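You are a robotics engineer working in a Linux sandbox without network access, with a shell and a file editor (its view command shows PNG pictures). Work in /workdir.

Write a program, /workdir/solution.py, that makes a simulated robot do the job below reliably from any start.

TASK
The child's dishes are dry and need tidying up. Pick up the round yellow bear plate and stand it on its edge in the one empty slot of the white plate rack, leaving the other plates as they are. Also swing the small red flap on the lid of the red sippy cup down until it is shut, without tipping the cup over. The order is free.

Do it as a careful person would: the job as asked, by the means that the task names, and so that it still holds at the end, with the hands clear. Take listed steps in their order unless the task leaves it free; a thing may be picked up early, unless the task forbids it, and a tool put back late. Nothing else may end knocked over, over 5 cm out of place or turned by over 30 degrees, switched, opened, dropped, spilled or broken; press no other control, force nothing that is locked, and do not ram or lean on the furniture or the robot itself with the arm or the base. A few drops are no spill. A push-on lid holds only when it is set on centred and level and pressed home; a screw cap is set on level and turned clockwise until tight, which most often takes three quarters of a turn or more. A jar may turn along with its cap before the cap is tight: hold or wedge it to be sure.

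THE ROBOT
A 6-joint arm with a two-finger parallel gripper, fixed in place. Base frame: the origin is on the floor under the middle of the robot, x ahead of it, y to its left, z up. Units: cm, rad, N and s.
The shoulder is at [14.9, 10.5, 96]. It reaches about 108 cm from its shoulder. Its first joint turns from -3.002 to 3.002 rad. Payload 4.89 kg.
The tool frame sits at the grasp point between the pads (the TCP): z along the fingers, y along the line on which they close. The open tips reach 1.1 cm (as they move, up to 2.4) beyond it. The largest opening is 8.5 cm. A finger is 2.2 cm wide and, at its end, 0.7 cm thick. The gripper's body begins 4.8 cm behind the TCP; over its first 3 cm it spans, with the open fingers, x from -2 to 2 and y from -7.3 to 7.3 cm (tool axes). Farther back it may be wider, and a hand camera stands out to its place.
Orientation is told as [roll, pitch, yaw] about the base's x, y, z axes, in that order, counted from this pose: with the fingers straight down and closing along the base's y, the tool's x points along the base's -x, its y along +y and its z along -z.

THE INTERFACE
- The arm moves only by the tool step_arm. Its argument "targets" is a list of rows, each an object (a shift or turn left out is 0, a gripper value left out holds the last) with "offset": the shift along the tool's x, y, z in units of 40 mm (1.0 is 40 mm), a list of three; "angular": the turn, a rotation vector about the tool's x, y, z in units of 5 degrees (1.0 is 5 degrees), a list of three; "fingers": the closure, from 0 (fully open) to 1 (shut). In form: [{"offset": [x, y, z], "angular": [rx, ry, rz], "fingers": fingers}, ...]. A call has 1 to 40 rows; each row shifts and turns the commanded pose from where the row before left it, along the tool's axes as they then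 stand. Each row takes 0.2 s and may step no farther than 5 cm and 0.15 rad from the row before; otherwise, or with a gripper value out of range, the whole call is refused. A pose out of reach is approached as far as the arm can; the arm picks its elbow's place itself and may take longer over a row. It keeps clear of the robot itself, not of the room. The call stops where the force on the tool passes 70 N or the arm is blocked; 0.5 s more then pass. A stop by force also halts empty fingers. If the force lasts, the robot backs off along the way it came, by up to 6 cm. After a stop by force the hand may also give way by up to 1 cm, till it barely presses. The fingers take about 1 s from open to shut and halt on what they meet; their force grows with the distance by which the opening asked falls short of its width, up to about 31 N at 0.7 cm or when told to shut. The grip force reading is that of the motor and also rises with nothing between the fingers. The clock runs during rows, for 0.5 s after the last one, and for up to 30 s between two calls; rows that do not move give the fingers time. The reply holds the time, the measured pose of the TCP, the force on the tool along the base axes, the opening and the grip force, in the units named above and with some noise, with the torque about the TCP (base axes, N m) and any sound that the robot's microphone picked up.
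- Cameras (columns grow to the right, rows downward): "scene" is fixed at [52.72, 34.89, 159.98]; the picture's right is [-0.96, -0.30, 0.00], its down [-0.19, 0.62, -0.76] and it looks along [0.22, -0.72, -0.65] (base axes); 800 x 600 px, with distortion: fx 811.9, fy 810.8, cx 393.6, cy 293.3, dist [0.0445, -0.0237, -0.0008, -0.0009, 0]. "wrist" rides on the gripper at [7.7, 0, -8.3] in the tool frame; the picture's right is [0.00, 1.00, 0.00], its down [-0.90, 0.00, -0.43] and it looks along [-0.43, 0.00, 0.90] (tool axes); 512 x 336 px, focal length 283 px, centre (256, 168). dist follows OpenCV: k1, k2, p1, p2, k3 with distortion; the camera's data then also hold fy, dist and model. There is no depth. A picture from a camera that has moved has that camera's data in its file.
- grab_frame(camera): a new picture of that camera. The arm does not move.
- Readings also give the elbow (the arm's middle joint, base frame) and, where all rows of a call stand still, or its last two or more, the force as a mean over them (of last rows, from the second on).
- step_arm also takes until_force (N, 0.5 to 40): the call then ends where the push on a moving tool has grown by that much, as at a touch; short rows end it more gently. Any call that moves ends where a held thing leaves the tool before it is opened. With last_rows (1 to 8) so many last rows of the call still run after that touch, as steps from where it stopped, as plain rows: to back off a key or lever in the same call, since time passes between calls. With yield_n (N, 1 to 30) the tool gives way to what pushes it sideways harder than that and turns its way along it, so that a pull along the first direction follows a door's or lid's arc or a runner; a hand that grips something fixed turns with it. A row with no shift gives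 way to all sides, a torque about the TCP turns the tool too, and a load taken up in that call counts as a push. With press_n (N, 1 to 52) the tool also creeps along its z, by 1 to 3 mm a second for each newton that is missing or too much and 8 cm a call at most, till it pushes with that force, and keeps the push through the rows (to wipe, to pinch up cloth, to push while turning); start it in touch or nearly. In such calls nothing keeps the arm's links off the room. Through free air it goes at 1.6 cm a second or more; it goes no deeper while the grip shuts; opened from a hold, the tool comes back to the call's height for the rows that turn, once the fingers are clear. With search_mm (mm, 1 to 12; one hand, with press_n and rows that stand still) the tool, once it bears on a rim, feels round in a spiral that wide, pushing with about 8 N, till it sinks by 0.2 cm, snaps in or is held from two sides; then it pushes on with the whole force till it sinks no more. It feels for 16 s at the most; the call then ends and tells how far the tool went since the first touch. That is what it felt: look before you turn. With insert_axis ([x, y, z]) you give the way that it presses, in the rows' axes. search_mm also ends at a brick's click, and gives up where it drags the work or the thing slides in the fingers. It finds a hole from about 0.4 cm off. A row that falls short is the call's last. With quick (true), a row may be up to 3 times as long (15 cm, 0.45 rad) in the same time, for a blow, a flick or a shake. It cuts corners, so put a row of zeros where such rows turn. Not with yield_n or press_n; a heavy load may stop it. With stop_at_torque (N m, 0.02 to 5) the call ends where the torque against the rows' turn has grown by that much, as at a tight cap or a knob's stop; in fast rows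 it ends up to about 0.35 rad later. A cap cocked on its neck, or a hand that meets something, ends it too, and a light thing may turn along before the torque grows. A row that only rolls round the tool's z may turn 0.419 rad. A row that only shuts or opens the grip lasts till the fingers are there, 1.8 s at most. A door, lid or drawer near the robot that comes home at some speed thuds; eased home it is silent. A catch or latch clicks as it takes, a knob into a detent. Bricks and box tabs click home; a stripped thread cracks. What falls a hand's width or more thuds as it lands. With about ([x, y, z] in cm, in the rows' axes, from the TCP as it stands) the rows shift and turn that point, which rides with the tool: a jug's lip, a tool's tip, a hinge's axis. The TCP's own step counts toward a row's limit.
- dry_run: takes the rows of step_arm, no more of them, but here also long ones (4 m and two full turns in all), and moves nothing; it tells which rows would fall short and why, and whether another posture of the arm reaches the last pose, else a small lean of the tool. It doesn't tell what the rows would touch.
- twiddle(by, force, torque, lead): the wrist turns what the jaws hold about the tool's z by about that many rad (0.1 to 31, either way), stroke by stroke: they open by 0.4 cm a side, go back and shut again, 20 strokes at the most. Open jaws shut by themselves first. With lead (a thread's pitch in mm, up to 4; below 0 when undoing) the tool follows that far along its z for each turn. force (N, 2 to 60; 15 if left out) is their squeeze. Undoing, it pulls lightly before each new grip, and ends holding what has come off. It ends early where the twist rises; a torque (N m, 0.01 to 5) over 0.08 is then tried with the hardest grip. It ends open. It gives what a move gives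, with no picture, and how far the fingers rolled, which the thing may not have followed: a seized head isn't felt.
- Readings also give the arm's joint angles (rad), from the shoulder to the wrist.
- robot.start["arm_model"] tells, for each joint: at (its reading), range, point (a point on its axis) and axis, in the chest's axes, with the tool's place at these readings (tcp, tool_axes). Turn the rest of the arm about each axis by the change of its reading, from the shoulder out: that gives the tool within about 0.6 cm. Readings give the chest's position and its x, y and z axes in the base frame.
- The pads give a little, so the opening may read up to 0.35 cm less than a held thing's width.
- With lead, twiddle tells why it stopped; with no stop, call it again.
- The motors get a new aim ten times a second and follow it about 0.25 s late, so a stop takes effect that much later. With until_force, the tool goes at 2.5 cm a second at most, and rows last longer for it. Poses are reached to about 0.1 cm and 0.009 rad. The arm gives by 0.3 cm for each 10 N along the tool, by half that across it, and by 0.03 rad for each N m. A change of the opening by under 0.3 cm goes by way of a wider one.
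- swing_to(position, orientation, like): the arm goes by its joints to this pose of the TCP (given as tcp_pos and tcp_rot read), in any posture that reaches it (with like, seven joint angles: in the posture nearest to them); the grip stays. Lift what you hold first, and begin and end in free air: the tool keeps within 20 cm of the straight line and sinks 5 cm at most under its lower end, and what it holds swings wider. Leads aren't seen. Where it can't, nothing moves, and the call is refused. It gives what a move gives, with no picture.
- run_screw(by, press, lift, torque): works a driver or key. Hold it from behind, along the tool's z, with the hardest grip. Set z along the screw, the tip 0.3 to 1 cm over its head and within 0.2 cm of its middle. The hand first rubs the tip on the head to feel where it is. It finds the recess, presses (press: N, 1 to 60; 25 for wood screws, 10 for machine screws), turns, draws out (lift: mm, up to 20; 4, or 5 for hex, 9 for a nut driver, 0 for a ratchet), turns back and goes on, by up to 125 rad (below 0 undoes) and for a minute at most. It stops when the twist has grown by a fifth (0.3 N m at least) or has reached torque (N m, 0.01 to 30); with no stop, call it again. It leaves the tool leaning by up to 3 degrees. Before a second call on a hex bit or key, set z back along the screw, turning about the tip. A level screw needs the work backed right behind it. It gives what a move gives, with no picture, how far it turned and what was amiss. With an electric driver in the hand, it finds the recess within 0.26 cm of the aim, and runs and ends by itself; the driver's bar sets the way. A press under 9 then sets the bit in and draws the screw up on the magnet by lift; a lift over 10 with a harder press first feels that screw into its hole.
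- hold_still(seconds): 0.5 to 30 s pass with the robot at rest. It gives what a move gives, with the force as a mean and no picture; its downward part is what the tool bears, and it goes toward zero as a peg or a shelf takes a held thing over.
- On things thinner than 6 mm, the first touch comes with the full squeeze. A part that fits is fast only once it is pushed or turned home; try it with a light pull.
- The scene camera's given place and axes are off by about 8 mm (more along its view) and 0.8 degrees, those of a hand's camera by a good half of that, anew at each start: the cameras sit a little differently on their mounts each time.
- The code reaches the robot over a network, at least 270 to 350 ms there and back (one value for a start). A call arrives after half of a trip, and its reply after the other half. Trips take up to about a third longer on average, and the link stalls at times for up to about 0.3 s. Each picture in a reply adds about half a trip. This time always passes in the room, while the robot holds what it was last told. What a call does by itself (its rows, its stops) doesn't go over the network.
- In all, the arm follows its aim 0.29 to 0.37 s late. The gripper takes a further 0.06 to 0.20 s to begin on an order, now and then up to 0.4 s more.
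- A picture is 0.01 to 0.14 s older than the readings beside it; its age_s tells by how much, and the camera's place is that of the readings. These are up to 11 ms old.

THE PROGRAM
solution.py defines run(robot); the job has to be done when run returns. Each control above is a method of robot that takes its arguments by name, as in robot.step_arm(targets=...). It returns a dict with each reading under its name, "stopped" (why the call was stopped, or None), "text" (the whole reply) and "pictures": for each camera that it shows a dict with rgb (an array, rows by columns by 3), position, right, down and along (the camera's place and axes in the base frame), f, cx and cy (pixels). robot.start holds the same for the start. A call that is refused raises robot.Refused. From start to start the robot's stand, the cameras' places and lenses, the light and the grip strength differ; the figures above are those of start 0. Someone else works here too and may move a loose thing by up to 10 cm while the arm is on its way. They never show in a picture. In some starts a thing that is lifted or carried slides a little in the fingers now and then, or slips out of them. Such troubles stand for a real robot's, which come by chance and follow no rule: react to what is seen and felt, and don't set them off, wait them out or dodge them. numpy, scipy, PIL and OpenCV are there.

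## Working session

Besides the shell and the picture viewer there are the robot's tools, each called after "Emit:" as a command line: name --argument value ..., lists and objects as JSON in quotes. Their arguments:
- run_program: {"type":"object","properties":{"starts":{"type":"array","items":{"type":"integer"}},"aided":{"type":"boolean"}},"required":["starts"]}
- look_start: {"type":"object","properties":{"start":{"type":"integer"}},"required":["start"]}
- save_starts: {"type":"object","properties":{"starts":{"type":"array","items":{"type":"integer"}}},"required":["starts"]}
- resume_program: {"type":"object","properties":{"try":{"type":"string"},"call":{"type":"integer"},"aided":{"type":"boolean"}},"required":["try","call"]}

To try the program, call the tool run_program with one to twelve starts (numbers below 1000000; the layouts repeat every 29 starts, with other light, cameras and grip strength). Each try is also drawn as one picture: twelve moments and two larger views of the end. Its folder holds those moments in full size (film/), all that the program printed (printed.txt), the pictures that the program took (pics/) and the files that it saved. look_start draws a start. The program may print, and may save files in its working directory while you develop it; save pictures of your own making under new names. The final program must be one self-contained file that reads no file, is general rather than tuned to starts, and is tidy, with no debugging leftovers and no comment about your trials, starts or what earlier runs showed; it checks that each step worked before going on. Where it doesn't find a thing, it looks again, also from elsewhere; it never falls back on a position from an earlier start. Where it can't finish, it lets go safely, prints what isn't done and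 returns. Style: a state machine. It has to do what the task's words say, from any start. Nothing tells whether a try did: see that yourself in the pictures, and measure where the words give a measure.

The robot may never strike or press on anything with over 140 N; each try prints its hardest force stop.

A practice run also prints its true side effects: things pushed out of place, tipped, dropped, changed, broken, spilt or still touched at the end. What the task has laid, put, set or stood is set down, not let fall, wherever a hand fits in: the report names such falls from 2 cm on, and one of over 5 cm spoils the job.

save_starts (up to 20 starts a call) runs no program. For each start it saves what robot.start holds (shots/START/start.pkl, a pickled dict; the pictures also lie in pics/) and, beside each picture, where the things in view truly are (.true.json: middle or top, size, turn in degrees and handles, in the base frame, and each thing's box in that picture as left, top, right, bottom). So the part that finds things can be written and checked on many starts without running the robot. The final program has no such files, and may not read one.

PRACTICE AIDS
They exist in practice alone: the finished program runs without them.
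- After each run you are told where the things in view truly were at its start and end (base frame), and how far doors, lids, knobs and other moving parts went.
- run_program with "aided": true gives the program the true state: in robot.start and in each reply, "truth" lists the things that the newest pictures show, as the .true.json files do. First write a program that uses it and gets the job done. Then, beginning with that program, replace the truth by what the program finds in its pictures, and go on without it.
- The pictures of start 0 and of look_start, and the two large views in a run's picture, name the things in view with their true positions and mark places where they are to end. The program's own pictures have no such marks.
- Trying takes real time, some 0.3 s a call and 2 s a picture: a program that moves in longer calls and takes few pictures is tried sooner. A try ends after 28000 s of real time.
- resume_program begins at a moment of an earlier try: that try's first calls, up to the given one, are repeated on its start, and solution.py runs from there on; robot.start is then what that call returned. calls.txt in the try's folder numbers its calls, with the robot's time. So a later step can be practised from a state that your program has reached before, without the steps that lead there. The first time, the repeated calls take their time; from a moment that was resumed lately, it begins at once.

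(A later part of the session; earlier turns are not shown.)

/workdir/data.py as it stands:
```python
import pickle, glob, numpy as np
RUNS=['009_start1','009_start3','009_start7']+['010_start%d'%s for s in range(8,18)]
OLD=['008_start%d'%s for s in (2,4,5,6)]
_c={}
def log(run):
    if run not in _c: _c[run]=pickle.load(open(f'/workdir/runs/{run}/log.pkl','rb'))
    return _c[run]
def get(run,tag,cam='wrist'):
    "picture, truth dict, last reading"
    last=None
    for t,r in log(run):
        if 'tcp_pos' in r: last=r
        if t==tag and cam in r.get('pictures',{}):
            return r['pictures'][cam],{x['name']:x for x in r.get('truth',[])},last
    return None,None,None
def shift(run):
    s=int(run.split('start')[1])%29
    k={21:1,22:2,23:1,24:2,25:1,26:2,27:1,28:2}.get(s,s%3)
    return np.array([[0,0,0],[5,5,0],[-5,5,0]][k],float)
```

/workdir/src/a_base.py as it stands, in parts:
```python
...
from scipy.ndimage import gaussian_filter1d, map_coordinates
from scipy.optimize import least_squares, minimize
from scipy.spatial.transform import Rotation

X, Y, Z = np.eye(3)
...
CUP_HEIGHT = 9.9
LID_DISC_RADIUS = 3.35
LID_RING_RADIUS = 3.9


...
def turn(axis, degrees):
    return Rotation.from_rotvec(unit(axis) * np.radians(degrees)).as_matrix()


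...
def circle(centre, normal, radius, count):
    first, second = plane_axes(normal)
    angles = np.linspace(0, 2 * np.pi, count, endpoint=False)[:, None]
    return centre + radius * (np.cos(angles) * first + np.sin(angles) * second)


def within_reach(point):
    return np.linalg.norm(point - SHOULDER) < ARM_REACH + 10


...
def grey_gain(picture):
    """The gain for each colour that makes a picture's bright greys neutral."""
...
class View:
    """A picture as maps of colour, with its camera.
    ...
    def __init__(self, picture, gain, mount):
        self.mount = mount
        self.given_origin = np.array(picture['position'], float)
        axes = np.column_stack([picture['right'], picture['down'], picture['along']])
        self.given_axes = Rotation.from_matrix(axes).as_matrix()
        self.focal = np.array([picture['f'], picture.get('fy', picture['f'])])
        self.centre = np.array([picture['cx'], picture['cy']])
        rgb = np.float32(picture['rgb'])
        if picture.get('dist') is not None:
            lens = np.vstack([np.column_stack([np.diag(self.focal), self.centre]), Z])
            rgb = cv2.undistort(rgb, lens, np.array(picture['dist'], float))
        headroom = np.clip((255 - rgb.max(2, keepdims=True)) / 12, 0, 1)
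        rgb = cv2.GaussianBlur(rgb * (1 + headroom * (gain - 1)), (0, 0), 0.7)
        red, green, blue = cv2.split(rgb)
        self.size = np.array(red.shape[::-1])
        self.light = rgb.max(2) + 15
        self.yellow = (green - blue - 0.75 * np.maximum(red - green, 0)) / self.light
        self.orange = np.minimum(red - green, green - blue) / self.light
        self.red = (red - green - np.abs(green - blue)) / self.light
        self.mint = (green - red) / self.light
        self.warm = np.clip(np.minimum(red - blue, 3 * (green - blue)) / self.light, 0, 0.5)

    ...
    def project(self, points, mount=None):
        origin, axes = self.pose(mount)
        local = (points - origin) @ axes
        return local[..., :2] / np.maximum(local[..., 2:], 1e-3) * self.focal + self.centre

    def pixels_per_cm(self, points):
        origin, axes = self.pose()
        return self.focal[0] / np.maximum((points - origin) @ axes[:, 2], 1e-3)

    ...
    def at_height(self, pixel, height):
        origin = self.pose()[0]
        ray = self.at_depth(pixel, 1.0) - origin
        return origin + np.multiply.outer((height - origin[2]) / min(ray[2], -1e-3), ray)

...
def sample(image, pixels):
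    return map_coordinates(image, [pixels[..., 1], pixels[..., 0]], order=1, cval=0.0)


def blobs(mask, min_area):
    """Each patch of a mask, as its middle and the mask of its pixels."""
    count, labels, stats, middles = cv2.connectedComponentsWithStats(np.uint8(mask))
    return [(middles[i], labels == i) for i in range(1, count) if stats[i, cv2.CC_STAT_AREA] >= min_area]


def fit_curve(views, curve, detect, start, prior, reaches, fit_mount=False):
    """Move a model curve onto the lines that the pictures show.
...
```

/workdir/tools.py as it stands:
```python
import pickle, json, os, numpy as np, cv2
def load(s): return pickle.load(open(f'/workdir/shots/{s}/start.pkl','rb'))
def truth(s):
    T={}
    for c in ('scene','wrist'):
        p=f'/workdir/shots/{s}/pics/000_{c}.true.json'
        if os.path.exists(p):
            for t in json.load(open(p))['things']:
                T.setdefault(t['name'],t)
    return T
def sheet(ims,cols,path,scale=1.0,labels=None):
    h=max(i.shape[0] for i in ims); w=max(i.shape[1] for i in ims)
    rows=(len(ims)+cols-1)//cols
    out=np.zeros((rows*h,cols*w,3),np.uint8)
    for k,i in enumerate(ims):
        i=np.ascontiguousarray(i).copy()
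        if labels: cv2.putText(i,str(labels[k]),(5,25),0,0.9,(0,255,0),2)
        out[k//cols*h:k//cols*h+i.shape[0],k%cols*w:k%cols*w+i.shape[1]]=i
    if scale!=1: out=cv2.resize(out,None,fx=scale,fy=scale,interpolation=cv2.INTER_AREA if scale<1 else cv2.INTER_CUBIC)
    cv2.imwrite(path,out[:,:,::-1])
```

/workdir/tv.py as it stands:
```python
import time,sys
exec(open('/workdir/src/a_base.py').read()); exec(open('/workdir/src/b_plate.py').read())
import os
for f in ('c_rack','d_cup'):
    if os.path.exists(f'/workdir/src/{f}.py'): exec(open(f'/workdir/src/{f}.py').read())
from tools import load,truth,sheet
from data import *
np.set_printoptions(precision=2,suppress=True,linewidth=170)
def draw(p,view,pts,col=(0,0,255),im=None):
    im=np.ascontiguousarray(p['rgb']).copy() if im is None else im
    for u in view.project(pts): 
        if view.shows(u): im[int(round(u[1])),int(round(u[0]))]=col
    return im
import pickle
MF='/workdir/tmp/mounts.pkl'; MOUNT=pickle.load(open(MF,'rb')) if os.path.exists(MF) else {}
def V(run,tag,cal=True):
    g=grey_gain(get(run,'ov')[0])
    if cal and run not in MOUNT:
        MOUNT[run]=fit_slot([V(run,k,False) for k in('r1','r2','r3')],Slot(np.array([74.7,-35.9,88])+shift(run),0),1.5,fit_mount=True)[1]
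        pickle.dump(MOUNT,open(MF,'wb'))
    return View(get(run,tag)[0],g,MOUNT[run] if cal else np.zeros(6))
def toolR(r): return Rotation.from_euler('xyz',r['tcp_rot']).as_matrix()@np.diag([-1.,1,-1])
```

View /workdir/tmp/c.png

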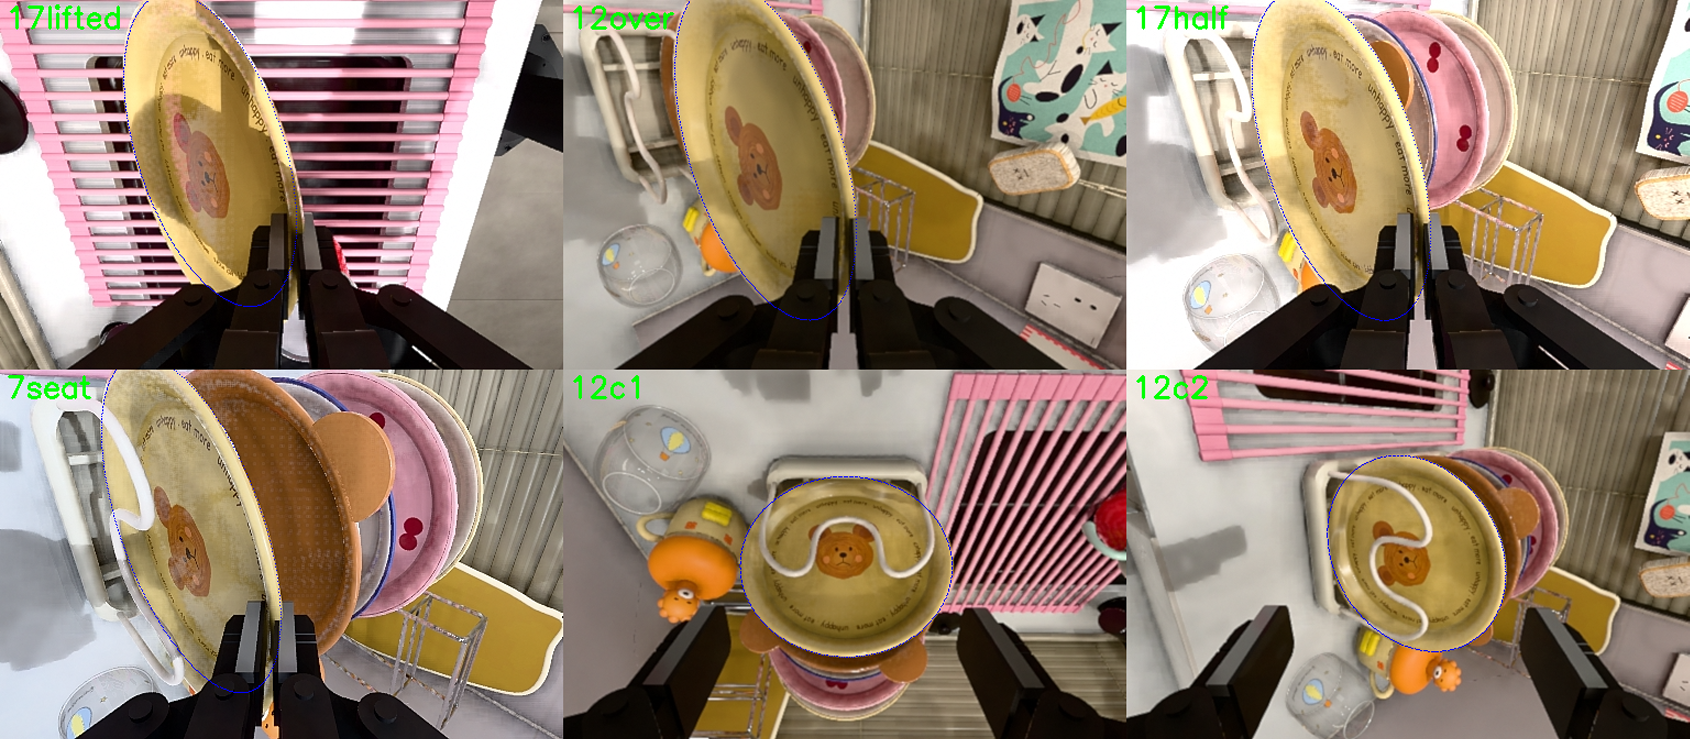

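```bash
cd /workdir && cat > src/d_cup.py <<'E'


# ---------------------------------------------------------------- seeing the cup

@dataclass
class Cup:
    top: np.ndarray     # the middle of the lid's disc
    share: float = 0.0  # of the disc's edge that was seen


@dataclass
class Flap:
    hinge: np.ndarray
    yaw: float    # of the way in which it shuts
    angle: float  # 0 when shut


def dark_line(view, points, lines):
    """Score a thin dark line, as runs round the lid's disc."""
    shade = np.log(sample(view.light, lines) + 1)
    return np.maximum(gaussian_filter1d(shade, 2.5, axis=1, order=2) - 0.001, 0)


def fit_cup(views, guess, rise=2.0):
    """Refine a guess of the cup; `rise` is how far its height may be off."""
    edge = circle(np.zeros(3), Z, LID_DISC_RADIUS, 60)
    top, _, share = fit_curve(views, lambda v: v + edge, dark_line, guess.top, [2, 2, rise], [0.5, 0.3, 0.2])
    return Cup(top, share)


def find_cup(view, support):
    """Find a red patch within a mint ring, on a cup that stands at about this height."""
    mint = np.clip(view.mint, 0, 0.08)
    steps = np.arange(-3, 3.01, 0.3)
    shifts = np.stack(np.meshgrid(steps, steps, [0.0]), axis=-1).reshape(-1, 3)
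    guesses = []
    for middle, _ in blobs(view.red > 0.35, 15):
        for height in support + CUP_HEIGHT + np.array([-2.0, 0.0, 2.0]):
            tops = view.at_height(middle, height + 1) - Z + shifts
            ring, disc = (sample(mint, view.project(tops[:, None] + circle(0, Z, radius, 24))).mean(1)
                          for radius in (LID_DISC_RADIUS + 0.4, LID_DISC_RADIUS - 0.4))
            guesses.append(((ring - disc).max(), Cup(tops[(ring - disc).argmax()])))
    guesses.sort(key=lambda guess: -guess[0])
    found = [fit_cup([view], guess) for contrast, guess in guesses[:3] if contrast > 0.015]
    found = [cup for cup in found if cup.share > 0.6 and within_reach(cup.top)]
    return max(found, key=lambda cup: cup.share, default=None)


def flap_outline(view, flap, pixels):
    """How much the flap covers each of these pixels."""
    axes = turn(Z, flap.yaw) @ turn(Y, -flap.angle)
    depth = np.full(len(pixels), -np.inf)
    for box in FLAP_BOXES:
        corners = np.stack(np.meshgrid(*box), axis=-1).reshape(-1, 3)
        hull = ConvexHull(view.project(flap.hinge + corners @ axes.T), qhull_options='QJ').equations
        depth = np.maximum(depth, -(pixels @ hull[:, :2].T + hull[:, 2]).max(1))
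    return 0.5 + 0.5 * np.tanh(depth)


def fit_flap(views, cup):
    """Find how the flap stands by matching its outline to the red on the lid; None if it doesn't match."""
    patches = []
    for view in views:
        room = np.vstack([circle(cup.top, Z, LID_DISC_RADIUS + 0.3, 16), circle(cup.top + 3.3 * Z, Z, 2.2, 8)])
        mask = np.zeros(view.red.shape, np.uint8)
        cv2.fillConvexPoly(mask, cv2.convexHull(np.int32(view.project(room))), 1)
        rows, columns = np.nonzero(mask[::2, ::2])
        patches.append((view, 2.0 * np.column_stack([columns, rows]),
                        np.clip((view.red[::2, ::2][rows, columns] - 0.28) / 0.15, 0, 1)))

    def flap_at(values):
        return Flap(cup.top + turn(Z, values[0]) @ FLAP_HINGE + values[2:], values[0], values[1])

    def misses(values):
        flap = flap_at(values)
        return np.concatenate([flap_outline(view, flap, pixels) - red for view, pixels, red in patches]
                              + [values[2:] / 0.05])

    starts = [np.array([yaw, angle, 0, 0, 0.]) for yaw in range(0, 360, 20) for angle in range(0, 121, 20)]
    starts.sort(key=lambda values: np.sum(misses(values) ** 2))
    best = min((least_squares(misses, start, x_scale=[10, 10, 0.1, 0.1, 0.1], diff_step=1e-3, max_nfev=20)
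                for start in starts[:3]), key=lambda fit: fit.cost)
    red_area = sum(red.sum() for _, _, red in patches)
    return flap_at(best.x) if 2 * best.cost < 0.4 * red_area else None
E
python - <<'E'
s=open('/workdir/src/a_base.py').read()
s=s.replace("LID_RING_RADIUS = 3.9\n","""FLAP_HINGE = np.array([0.6, 0.0, 0.5])
FLAP_BOXES = [((0.0, 2.0), (-1.15, 1.15), (-0.1, 0.3)), ((2.0, 2.6), (-0.55, 0.55), (0.1, 0.3))]
""").replace("from scipy.optimize import least_squares, minimize\n","from scipy.optimize import least_squares\nfrom scipy.spatial import ConvexHull\n")
open('/workdir/src/a_base.py','w').write(s)
s=open('/workdir/src/d_cup.py').read()
s=s.replace(", diff_step=1e-3","").replace(", qhull_options='QJ'","")
open('/workdir/src/d_cup.py','w').write(s)
E
cat > tmp/t5.py <<'E'
exec(open('/workdir/tv.py').read())
for tag in ('ov','p1','k1','k2','k3','f3','f2'):
    E_=[]
    for run in RUNS+OLD:
        if get(run,tag)[0] is None: continue
        t=time.time(); p=find_cup(V(run,tag),88.8); c=np.array([76.8,-2.6,98.7])+shift(run)
        if p is None: print(run,tag,'none'); continue
        E_.append(np.r_[p.top-c,p.share,time.time()-t])
    E_=np.array(E_); print(tag,E_.mean(0),E_.std(0),E_[:,3].min())
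E_=[]
for s in range(40):
    P=load(s)['pictures']['scene']; p=find_cup(View(P,grey_gain(P),np.zeros(6)),88.8); c=np.array([76.8,-2.6,98.7])+shift('start%d'%s)
    if p is None: print(s,'none'); continue
    E_.append(np.r_[p.top-c,p.share])
E_=np.array(E_); print('scene',E_.mean(0),E_.std(0),abs(E_).max(0),E_[:,3].min())
for run in RUNS:
    c=np.array([76.8,-2.6,98.7])+shift(run); o=[]
    for tags in (('k1','k2'),('f3','f2')):
        t=time.time(); W=[V(run,k) for k in tags]; cup=fit_cup(W,find_cup(W[0],88.8)); f=fit_flap(W,cup)
        o+=[cup.top-c,round(cup.share,2),f and np.r_[f.hinge-c,f.yaw,f.angle],round(time.time()-t,1)]
    print(run[9:],*o)
E
python tmp/t5.py
```

```text
009_start7 ov none
010_start8 ov none
010_start10 ov none
008_start5 ov none
ov [ 0.48  0.33 -0.68  0.92  0.29] [0.2  0.11 0.17 0.09 0.06] 0.7
009_start7 p1 none
010_start8 p1 none
010_start10 p1 none
008_start5 p1 none
p1 [-0.06  0.03  0.14  0.94  0.4 ] [0.07 0.04 0.08 0.02 0.09] 0.8833333333333333
k1 [ 0.09 -0.01 -0.03  0.91  0.27] [0.2  0.12 0.24 0.03 0.07] 0.8333333333333334
009_start7 k2 none
010_start8 k2 none
010_start10 k2 none
010_start13 k2 none
008_start5 k2 none
k2 [-0.15  0.02  0.27  0.93  0.27] [0.05 0.03 0.06 0.04 0.06] 0.85
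k3 [ 0.09 -0.03 -0.13  1.    0.42] [0.05 0.05 0.09 0.   0.13] 0.9833333333333333
f3 [ 0.14 -0.05 -0.11  0.93  0.36] [0.05 0.04 0.09 0.03 0.14] 0.8833333333333333
010_start8 f2 none
010_start10 f2 none
010_start13 f2 none
008_start5 f2 none
f2 [-0.17  0.02  0.26  0.95  0.44] [0.05 0.03 0.07 0.03 0.12] 0.8666666666666667
4 none
7 none
8 none
16 none
23 none
25 none
26 none
31 none
33 none
39 none
scene [ 2.58 -1.6  -1.1   0.98] [7.19 2.87 1.51 0.03] [24.58 10.44  4.04  1.  ] 0.8833333333333333
1 [-0.03 -0.08  0.14] 0.91 [ -0.72  -0.1    0.59 181.81 109.  ] 0.8 [ 0.08 -0.09  0.02] 0.93 [ -0.55  -0.1    0.6  181.17  -2.7 ] 1.3
3 [-0.   -0.02  0.1 ] 0.91 [ -0.7   -0.05   0.57 182.66 114.38] 0.7 [ 0.16 -0.03 -0.11] 0.92 [ -0.44  -0.05   0.46 183.74  -8.33] 1.0
7 [-0.08 -0.1   0.17] 0.9 [ -0.78  -0.11   0.62 181.1  109.71] 0.6 [ 0.09 -0.13  0.  ] 0.92 [ -0.48  -0.19   0.59 184.87  -5.36] 0.7
8 [ 0.   -0.03  0.13] 0.84 [ -0.69  -0.06   0.57 182.23 108.09] 0.6 [ 0.09 -0.02  0.08] 0.88 [ -0.51  -0.04   0.65 184.82  -3.98] 0.7
9 [-0.02 -0.07  0.06] 0.91 [ -0.72  -0.12   0.53 185.34 113.34] 0.7 [ 0.06 -0.06 -0.02] 0.94 [ -0.54  -0.07   0.55 181.53  -7.04] 0.9
10 [-0.06 -0.01  0.17] 0.89 [ -0.74  -0.07   0.62 183.6  110.44] 0.7 [ 0.1  -0.06  0.02] 0.85 [ -0.49  -0.04   0.59 183.37  -1.51] 0.9
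11 [-0.03 -0.04  0.13] 0.89 [ -0.73  -0.08   0.59 183.43 111.59] 1.2 [ 0.11 -0.07 -0.  ] 0.93 [ -0.51  -0.13   0.57 186.76  -3.94] 1.4
12 [-0.07 -0.03  0.14] 0.91 [ -0.76  -0.08   0.62 183.57 113.79] 1.2 [ 0.03 -0.02  0.  ] 0.92 [ -0.57  -0.05   0.58 182.4   -6.76] 1.2
13 [-0.03 -0.09  0.1 ] 0.92 [ -0.72  -0.12   0.56 183.22 107.41] 1.1 [ 0.12 -0.08 -0.09] 0.93 [ -0.48  -0.12   0.48 184.58  -5.92] 1.3
14 [-0.06 -0.04  0.1 ] 0.88 [ -0.75  -0.08   0.56 183.49 109.45] 0.9 [ 0.12 -0.04 -0.13] 0.93 [ -0.49  -0.09   0.45 185.75  -4.34] 0.9
15 [-0.08 -0.01  0.1 ] 0.92 [ -0.77  -0.01   0.57 181.38 114.37] 0.9 [ 0.1  -0.04 -0.09] 0.92 [ -0.51  -0.07   0.49 182.69  -5.92] 1.2
16 [-0.01 -0.07  0.17] 0.83 [ -0.71  -0.09   0.61 182.83 110.57] 0.9 [ 0.14 -0.08  0.08] 0.94 [ -0.48  -0.09   0.66 182.8   -5.14] 1.2
17 [-0.1  -0.03  0.09] 0.92 [ -0.79  -0.1    0.54 185.98 109.79] 0.7 [ 0.07 -0.03 -0.14] 0.91 [ -0.5   -0.06   0.43 183.37  -4.87] 0.8
```

```bash
cd /workdir && python - <<'E'
s=open('/workdir/src/a_base.py').read()
s=s.replace("self.mint = (green - red) / self.light","self.mint = np.minimum(green - (red + blue) / 2, green - red) / self.light")
open('/workdir/src/a_base.py','w').write(s)
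s=open('/workdir/src/d_cup.py').read()
i=s.index("def find_cup"); j=s.index("def flap_outline")
s=s[:i]+'''def find_cup(view, support):
    """Find a red patch on a grey disc within a mint ring, on a cup that stands at about this height."""
    mint = np.clip(view.mint, 0, 0.04) / 0.04
    steps = np.arange(-3, 3.01, 0.3)
    shifts = np.stack(np.meshgrid(steps, steps, [0.0]), axis=-1).reshape(-1, 3)
    guesses = []
    for middle, patch in blobs(view.red > 0.35, 15):
        for height in support + CUP_HEIGHT + np.array([-2.0, 0.0, 2.0]):
            place = view.at_height(middle, height + 1)
            if within_reach(place) and 0.5 < patch.sum() / view.pixels_per_cm(place) ** 2 < 12:
                tops = place - Z + shifts
                ring, disc = (sample(mint, view.project(tops[:, None] + circle(0, Z, radius, 24))).mean(1)
                              for radius in (LID_DISC_RADIUS + 0.5, LID_DISC_RADIUS - 0.5))
                guesses.append(((ring - disc).max(), Cup(tops[(ring - disc).argmax()])))
    contrast, guess = max(guesses, key=lambda guess: guess[0], default=(0, None))
    if DEBUG is not None: DEBUG.append(contrast)
    if contrast < 0.3:
        return None
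    cup = fit_cup([view], guess)
    return cup if cup.share > 0.6 else None


'''+s[j:]
open('/workdir/src/d_cup.py','w').write(s)
s=open('/workdir/tmp/t5.py').read()
s=s[:s.index("for run in RUNS:\n    c=")].replace("for tag in ('ov'","DEBUG=[]\nfor tag in ('ov'").replace("E_[:,3].min())","E_[:,3].min(),np.sort(DEBUG)[:6]); DEBUG.clear()")
s+="""
for tag in ('r2','c2','over'):
    print([find_cup(V(run,tag),88.8) for run in RUNS],np.array(DEBUG)); DEBUG.clear()
"""
open('/workdir/tmp/t6.py','w').write(s)
E
python tmp/t6.py
```

```text
010_start13 ov none
ov [ 0.34  0.28 -0.48  0.92  0.2 ] [0.21 0.1  0.25 0.07 0.04] 0.7833333333333333 [0.46 0.67 0.68 0.69 0.71 0.73]
p1 [-0.08  0.    0.18  0.93  0.19] [0.07 0.06 0.11 0.02 0.07] 0.8833333333333333 [0.49 0.71 0.73 0.76 0.79 0.8 ]
k1 [ 0.02 -0.04  0.06  0.9   0.16] [0.07 0.04 0.08 0.04 0.06] 0.8166666666666667 [0.6  0.62 0.71 0.72 0.79 0.8 ]
k2 [-0.16  0.02  0.29  0.9   0.19] [0.05 0.04 0.07 0.04 0.07] 0.8333333333333334 [0.45 0.62 0.67 0.67 0.68 0.69]
k3 [ 0.09 -0.03 -0.13  1.    0.14] [0.05 0.05 0.09 0.   0.04] 0.9833333333333333 [0.95 0.96 0.97 0.99 0.99 0.99]
f3 [ 0.14 -0.05 -0.1   0.93  0.18] [0.05 0.05 0.09 0.03 0.06] 0.8666666666666667 [0.97 0.97 0.98 0.99 0.99 0.99]
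f2 [-0.17  0.03  0.28  0.93  0.19] [0.04 0.03 0.07 0.04 0.08] 0.8666666666666667 [0.54 0.69 0.69 0.7  0.7  0.71]
4 none
scene [ 0.11 -0.69 -0.8   0.97] [0.95 1.12 1.4  0.04] [2.08 2.79 4.18 1.  ] 0.8333333333333334 [0.34 0.6  0.6  0.64 0.64 0.67]
[None, None, None, None, None, None, None, None, None, None, None, None, None] [0.04 0.02 0.09 0.1  0.02 0.1  0.03 0.01 0.08 0.04 0.   0.06 0.01]
[None, None, None, None, None, None, None, None, None, None, None, None, None] [0.05 0.03 0.04 0.05 0.03 0.05 0.04 0.02 0.04 0.06 0.   0.04 0.03]
[None, None, None, None, None, None, None, None, None, None, None, None, None] [0.03 0.   0.03 0.04 0.02 0.03 0.   0.01 0.03 0.02 0.   0.03 0.01]
```

```bash
cd /workdir && cat > tmp/t7.py <<'E'
exec(open('/workdir/tv.py').read())
D=[]
for run in RUNS[::2]:
    c=np.array([76.8,-2.6,98.7])+shift(run)
    for tag in ('k1','k2','k3','f3','f2'):
        view=V(run,tag)
        room = np.vstack([circle(c, Z, LID_DISC_RADIUS + 0.3, 16), circle(c + 3.3 * Z, Z, 2.2, 8)])
        mask = np.zeros(view.red.shape, np.uint8)
        cv2.fillConvexPoly(mask, cv2.convexHull(np.int32(view.project(room))), 1)
        rows, columns = np.nonzero(mask[::2, ::2])
        D.append((view,2.0*np.column_stack([columns, rows]),np.clip((view.red[::2, ::2][rows, columns] - 0.28) / 0.15, 0, 1),c,110 if tag[0]=='k' else 0))
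def res(p):
    global FLAP_BOXES
    FLAP_BOXES=[((p[0],p[1]),(-p[2],p[2]),(p[3],p[4])),((p[1],p[5]),(-p[6],p[6]),(p[7],p[8]))]
    return np.concatenate([flap_outline(v,Flap(c+turn(Z,184)@[p[9],0,p[10]],184,a),px)-r for v,px,r,c,a in D])
p0=np.array([0,2,1.15,-.1,.3,2.6,.55,.1,.3,.6,.5]); print(np.sum(res(p0)**2))
s=least_squares(res,p0,max_nfev=25); print(s.x,2*s.cost,sum(d[2].sum() for d in D))
E
python tmp/t7.py
cat > solution.py <<'E'
def run(robot):
    print(robot.dry_run(targets=[{'offset':[0,0,1]},{'offset':[-2,0,0]}]))
    print(robot.dry_run(targets=[{'offset':[0,0,1]},{'offset':[-20,0,0]},{'offset':[20,0,0]}]))
    print(robot.dry_run(targets=[{'offset':[0,0,1]},{'angular':[0,0,30]},{'angular':[0,0,30]}]))
    r=robot.step_arm(targets=[{'offset':[0,0,0]}]); print(r['text'])
E
```

```text
2512.2466480668027
[-0.27  2.08  1.33 -0.01  0.35  2.61  0.72  0.03  0.03  0.76  0.67] 719.3056397413822 10907.476
```

Emit:
run_program --starts '[2]' --aided true

```text
start 2: the program ran to its end; ended at 3 s after 4 calls; force stops 0; side effects: none; picture: runs/011_start2/film.png
truly, at the start (base frame, cm): 
truly, at the end (base frame, cm): 
{'stopped': None, 'text': 'every row is in reach', 'every row is in reach': '', 'truth': [], 'pictures': {}}
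{'stopped': None, 'text': 'would fall short: row 2, 3 (row 2: joint 3 at its end (1 is at the shoulder); short by 51.0 cm and 0.0 rad; another posture of the arm reaches the last pose)', 'would fall short': 'row 2, 3 (row 2: joint 3 at its end (1 is at the shoulder); short by 51.0 cm and 0.0 rad; another posture of the arm reaches the last pose)', 'truth': [], 'pictures': {}}
{'stopped': None, 'text': 'would fall short: row 3 (row 3: joint 6 at its end (1 is at the shoulder); short by 0.1 cm and 1.379 rad; another posture of the arm reaches the last pose)', 'would fall short': 'row 3 (row 3: joint 6 at its end (1 is at the shoulder); short by 0.1 cm and 1.379 rad; another posture of the arm reaches the last pose)', 'truth': [], 'pictures': {}}
time_s: 2.3
tcp_pos: [50.33, -25.53, 123.57]
tcp_rot: [0.0, 0.0, 0.0]
contact_force: [0.1, -0.3, -0.1]
mean force: [-0.07, -0.25, -0.28]
wrist_torque: [0.03, 0.03, 0.02]
width: 8.5
grasp_force: 0.1
joint angles: [-0.787, 0.03, 0.0, 1.3, 1.332, 1.571, -0.787]
elbow: [7.26, -0.2, 138.38]
joints allow a turn about the tool's z of: [3.84, -2.269]
chest position: [0.02, -0.0, 95.99]
chest axes: [[1.0, 0.0, 0.0], [0.0, 1.0, 0.0], [0.0, 0.0, 1.0]]
```

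```bash
cd /workdir && for s in 8 9 10 11 12 13 14 15 16 17; do grep -E "^(touch|slide|seat|lean|press) |feel (slid|shut)" runs/010_start$s/moves.txt | sed -E 's/ T \[[^]]*\]//; s/ w .* t [0-9.]+//; s/stopped in row ([0-9]+).*/S\1/; s/   feel //; s/\] \[[^]]*\] [0-9.]+$/]/' | tr '\n' '|' | sed 's/  */ /g'; echo; done
```

```text
touch [ 71.95 -11.14 92. ] F [-0.5, -0.2, 0.2] S8|slide [ 72.22 -11.08 91.98] F [0.5, 0.1, 0.3] S3|slid [0.15, 0.14, 1.47]|shut [0.03, -0.21, -0.26]|seat [ 68.49 -31.14 108.46] F [0.2, 0.1, -2.4] S22|lean [ 69.7 -31.07 108.36] F [-1.8, 0.6, -4.7] S5|press [ 69.69 2.08 101.95] F [0.8, 0.1, 0.1] S9|
touch [ 76.88 -15.98 92.01] F [0.8, -0.8, 0.2] S7|slide [ 81.18 -16.02 92.15] F [-0.7, 0.4, -1.2] |slid [-1.05, 0.09, -1.37]|shut [2.82, 0.07, 2.19]|seat [ 73.49 -36.12 109.14] F [0.3, -0.1, -2.7] S20|lean [ 73.87 -36.11 109.12] F [0.5, -0.2, -3.0] S4|press [ 74.74 -2.77 101.94] F [0.6, 0.8, 1.0] S8|
touch [ 81.85 -11.13 92. ] F [-0.7, 0.1, -0.2] S5|slide [ 85.89 -10.96 92.12] F [-2.1, -1.0, -2.3] |slid [-1.4, 0.26, -1.58]|shut [1.92, -0.63, 2.24]|seat [ 78.5 -31.14 109.01] F [-0.2, -0.3, -2.6] S20|lean [ 79.03 -31.06 109.01] F [0.0, 0.7, -2.7] S5|press [ 79.79 2.15 101.94] F [-0.7, 0.9, 0.8] S8|
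touch [ 71.87 -11. 92.01] F [0.3, -0.7, 1.9] S7|slide [ 76.12 -11.05 92.13] F [-1.6, 0.3, -1.5] |slid [-1.15, 0.02, -1.86]|shut [3.39, 0.83, 2.2]|seat [ 68.37 -31.01 108.54] F [0.0, 0.6, -3.9] S22|lean [ 69.54 -30.96 108.57] F [-0.5, 0.0, -3.5] S5|press [ 69.68 2.22 101.94] F [-0.4, 0.5, 0.6] S9|
touch [ 76.86 -15.97 91.99] F [-0.2, -1.3, 0.6] S7|slide [ 81.09 -16. 92.16] F [-1.5, 0.4, -1.3] |slid [-1.3, 0.33, -1.1]|shut [4.15, -0.01, 3.16]|seat [ 73.34 -36.02 109.63] F [1.2, -0.8, -1.8] S19|lean [ 74.06 -35.94 109.6 ] F [-0.3, -0.3, -3.6] S5|press [ 74.71 -2.76 101.95] F [0.0, -0.2, 0.9] S8|
touch [ 81.71 -11.02 92.02] F [0.2, 0.0, -0.4] S8|slide [ 86.13 -10.92 92.21] F [-1.0, -0.2, -2.1] |slid [-0.97, 0.08, -1.17]|shut [2.03, 0.3, 2.39]|seat [ 78.47 -31.03 108.46] F [0.2, -0.2, -2.3] S22|lean [ 79.2 -31.02 108.5 ] F [-0.5, 1.0, 0.5] S5|press [ 79.8 2.18 101.94] F [0.2, 0.7, 0.1] S8|
touch [ 71.79 -11.06 92. ] F [0.9, 0.0, 1.3] S8|slide [ 76.13 -11.03 92.12] F [-1.3, 0.6, -1.6] |slid [-1.24, -0.15, -1.59]|shut [2.73, -0.12, 2.43]|seat [ 68.41 -31.17 108.67] F [0.9, -0.6, -3.4] S21|lean [ 69.55 -31.16 108.68] F [-0.4, 0.0, -3.0] S5|press [ 69.67 2.18 101.95] F [0.3, -0.2, 0.7] S8|
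touch [ 76.85 -15.98 91.99] F [0.3, -0.4, 0.9] S7|slide [ 81.02 -15.94 92.16] F [-1.2, -1.0, -1.4] |slid [-1.0, -0.24, -1.61]|shut [1.74, -0.19, 2.31]|seat [ 73.39 -36.02 108.48] F [1.3, 0.7, -3.1] S22|lean [ 74.62 -36.06 108.53] F [-0.2, 0.6, -2.8] S5|press [ 74.61 -2.83 101.92] F [0.6, -0.2, 1.5] S8|
touch [ 81.86 -10.94 91.98] F [0.6, 0.9, 0.3] S7|slide [ 86.04 -11.05 92.08] F [-1.1, 0.1, 0.0] |slid [-1.31, -0.22, -1.56]|shut [-0.09, 0.77, 0.06]|seat [ 78.44 -31.11 108.43] F [0.4, 1.1, -1.9] S22|lean [ 79.57 -31.01 108.41] F [-0.1, 0.1, -3.4] S5|press [ 79.68 2.29 101.94] F [0.7, 0.0, 0.9] S9|
touch [ 71.96 -11.04 92.01] F [-0.6, -0.4, 0.7] S6|slide [ 76.19 -11.04 92.06] F [-1.4, -0.6, -0.9] |slid [-0.82, -0.07, -1.56]|shut [2.64, -0.37, 2.62]|seat [ 68.36 -31.02 109.2 ] F [-0.5, -0.3, -2.4] S20|lean [ 68.94 -31.06 109.27] F [-0.3, 0.1, -4.1] S5|press [ 69.89 2.28 101.95] F [-0.3, -0.6, 1.4] S7|
```

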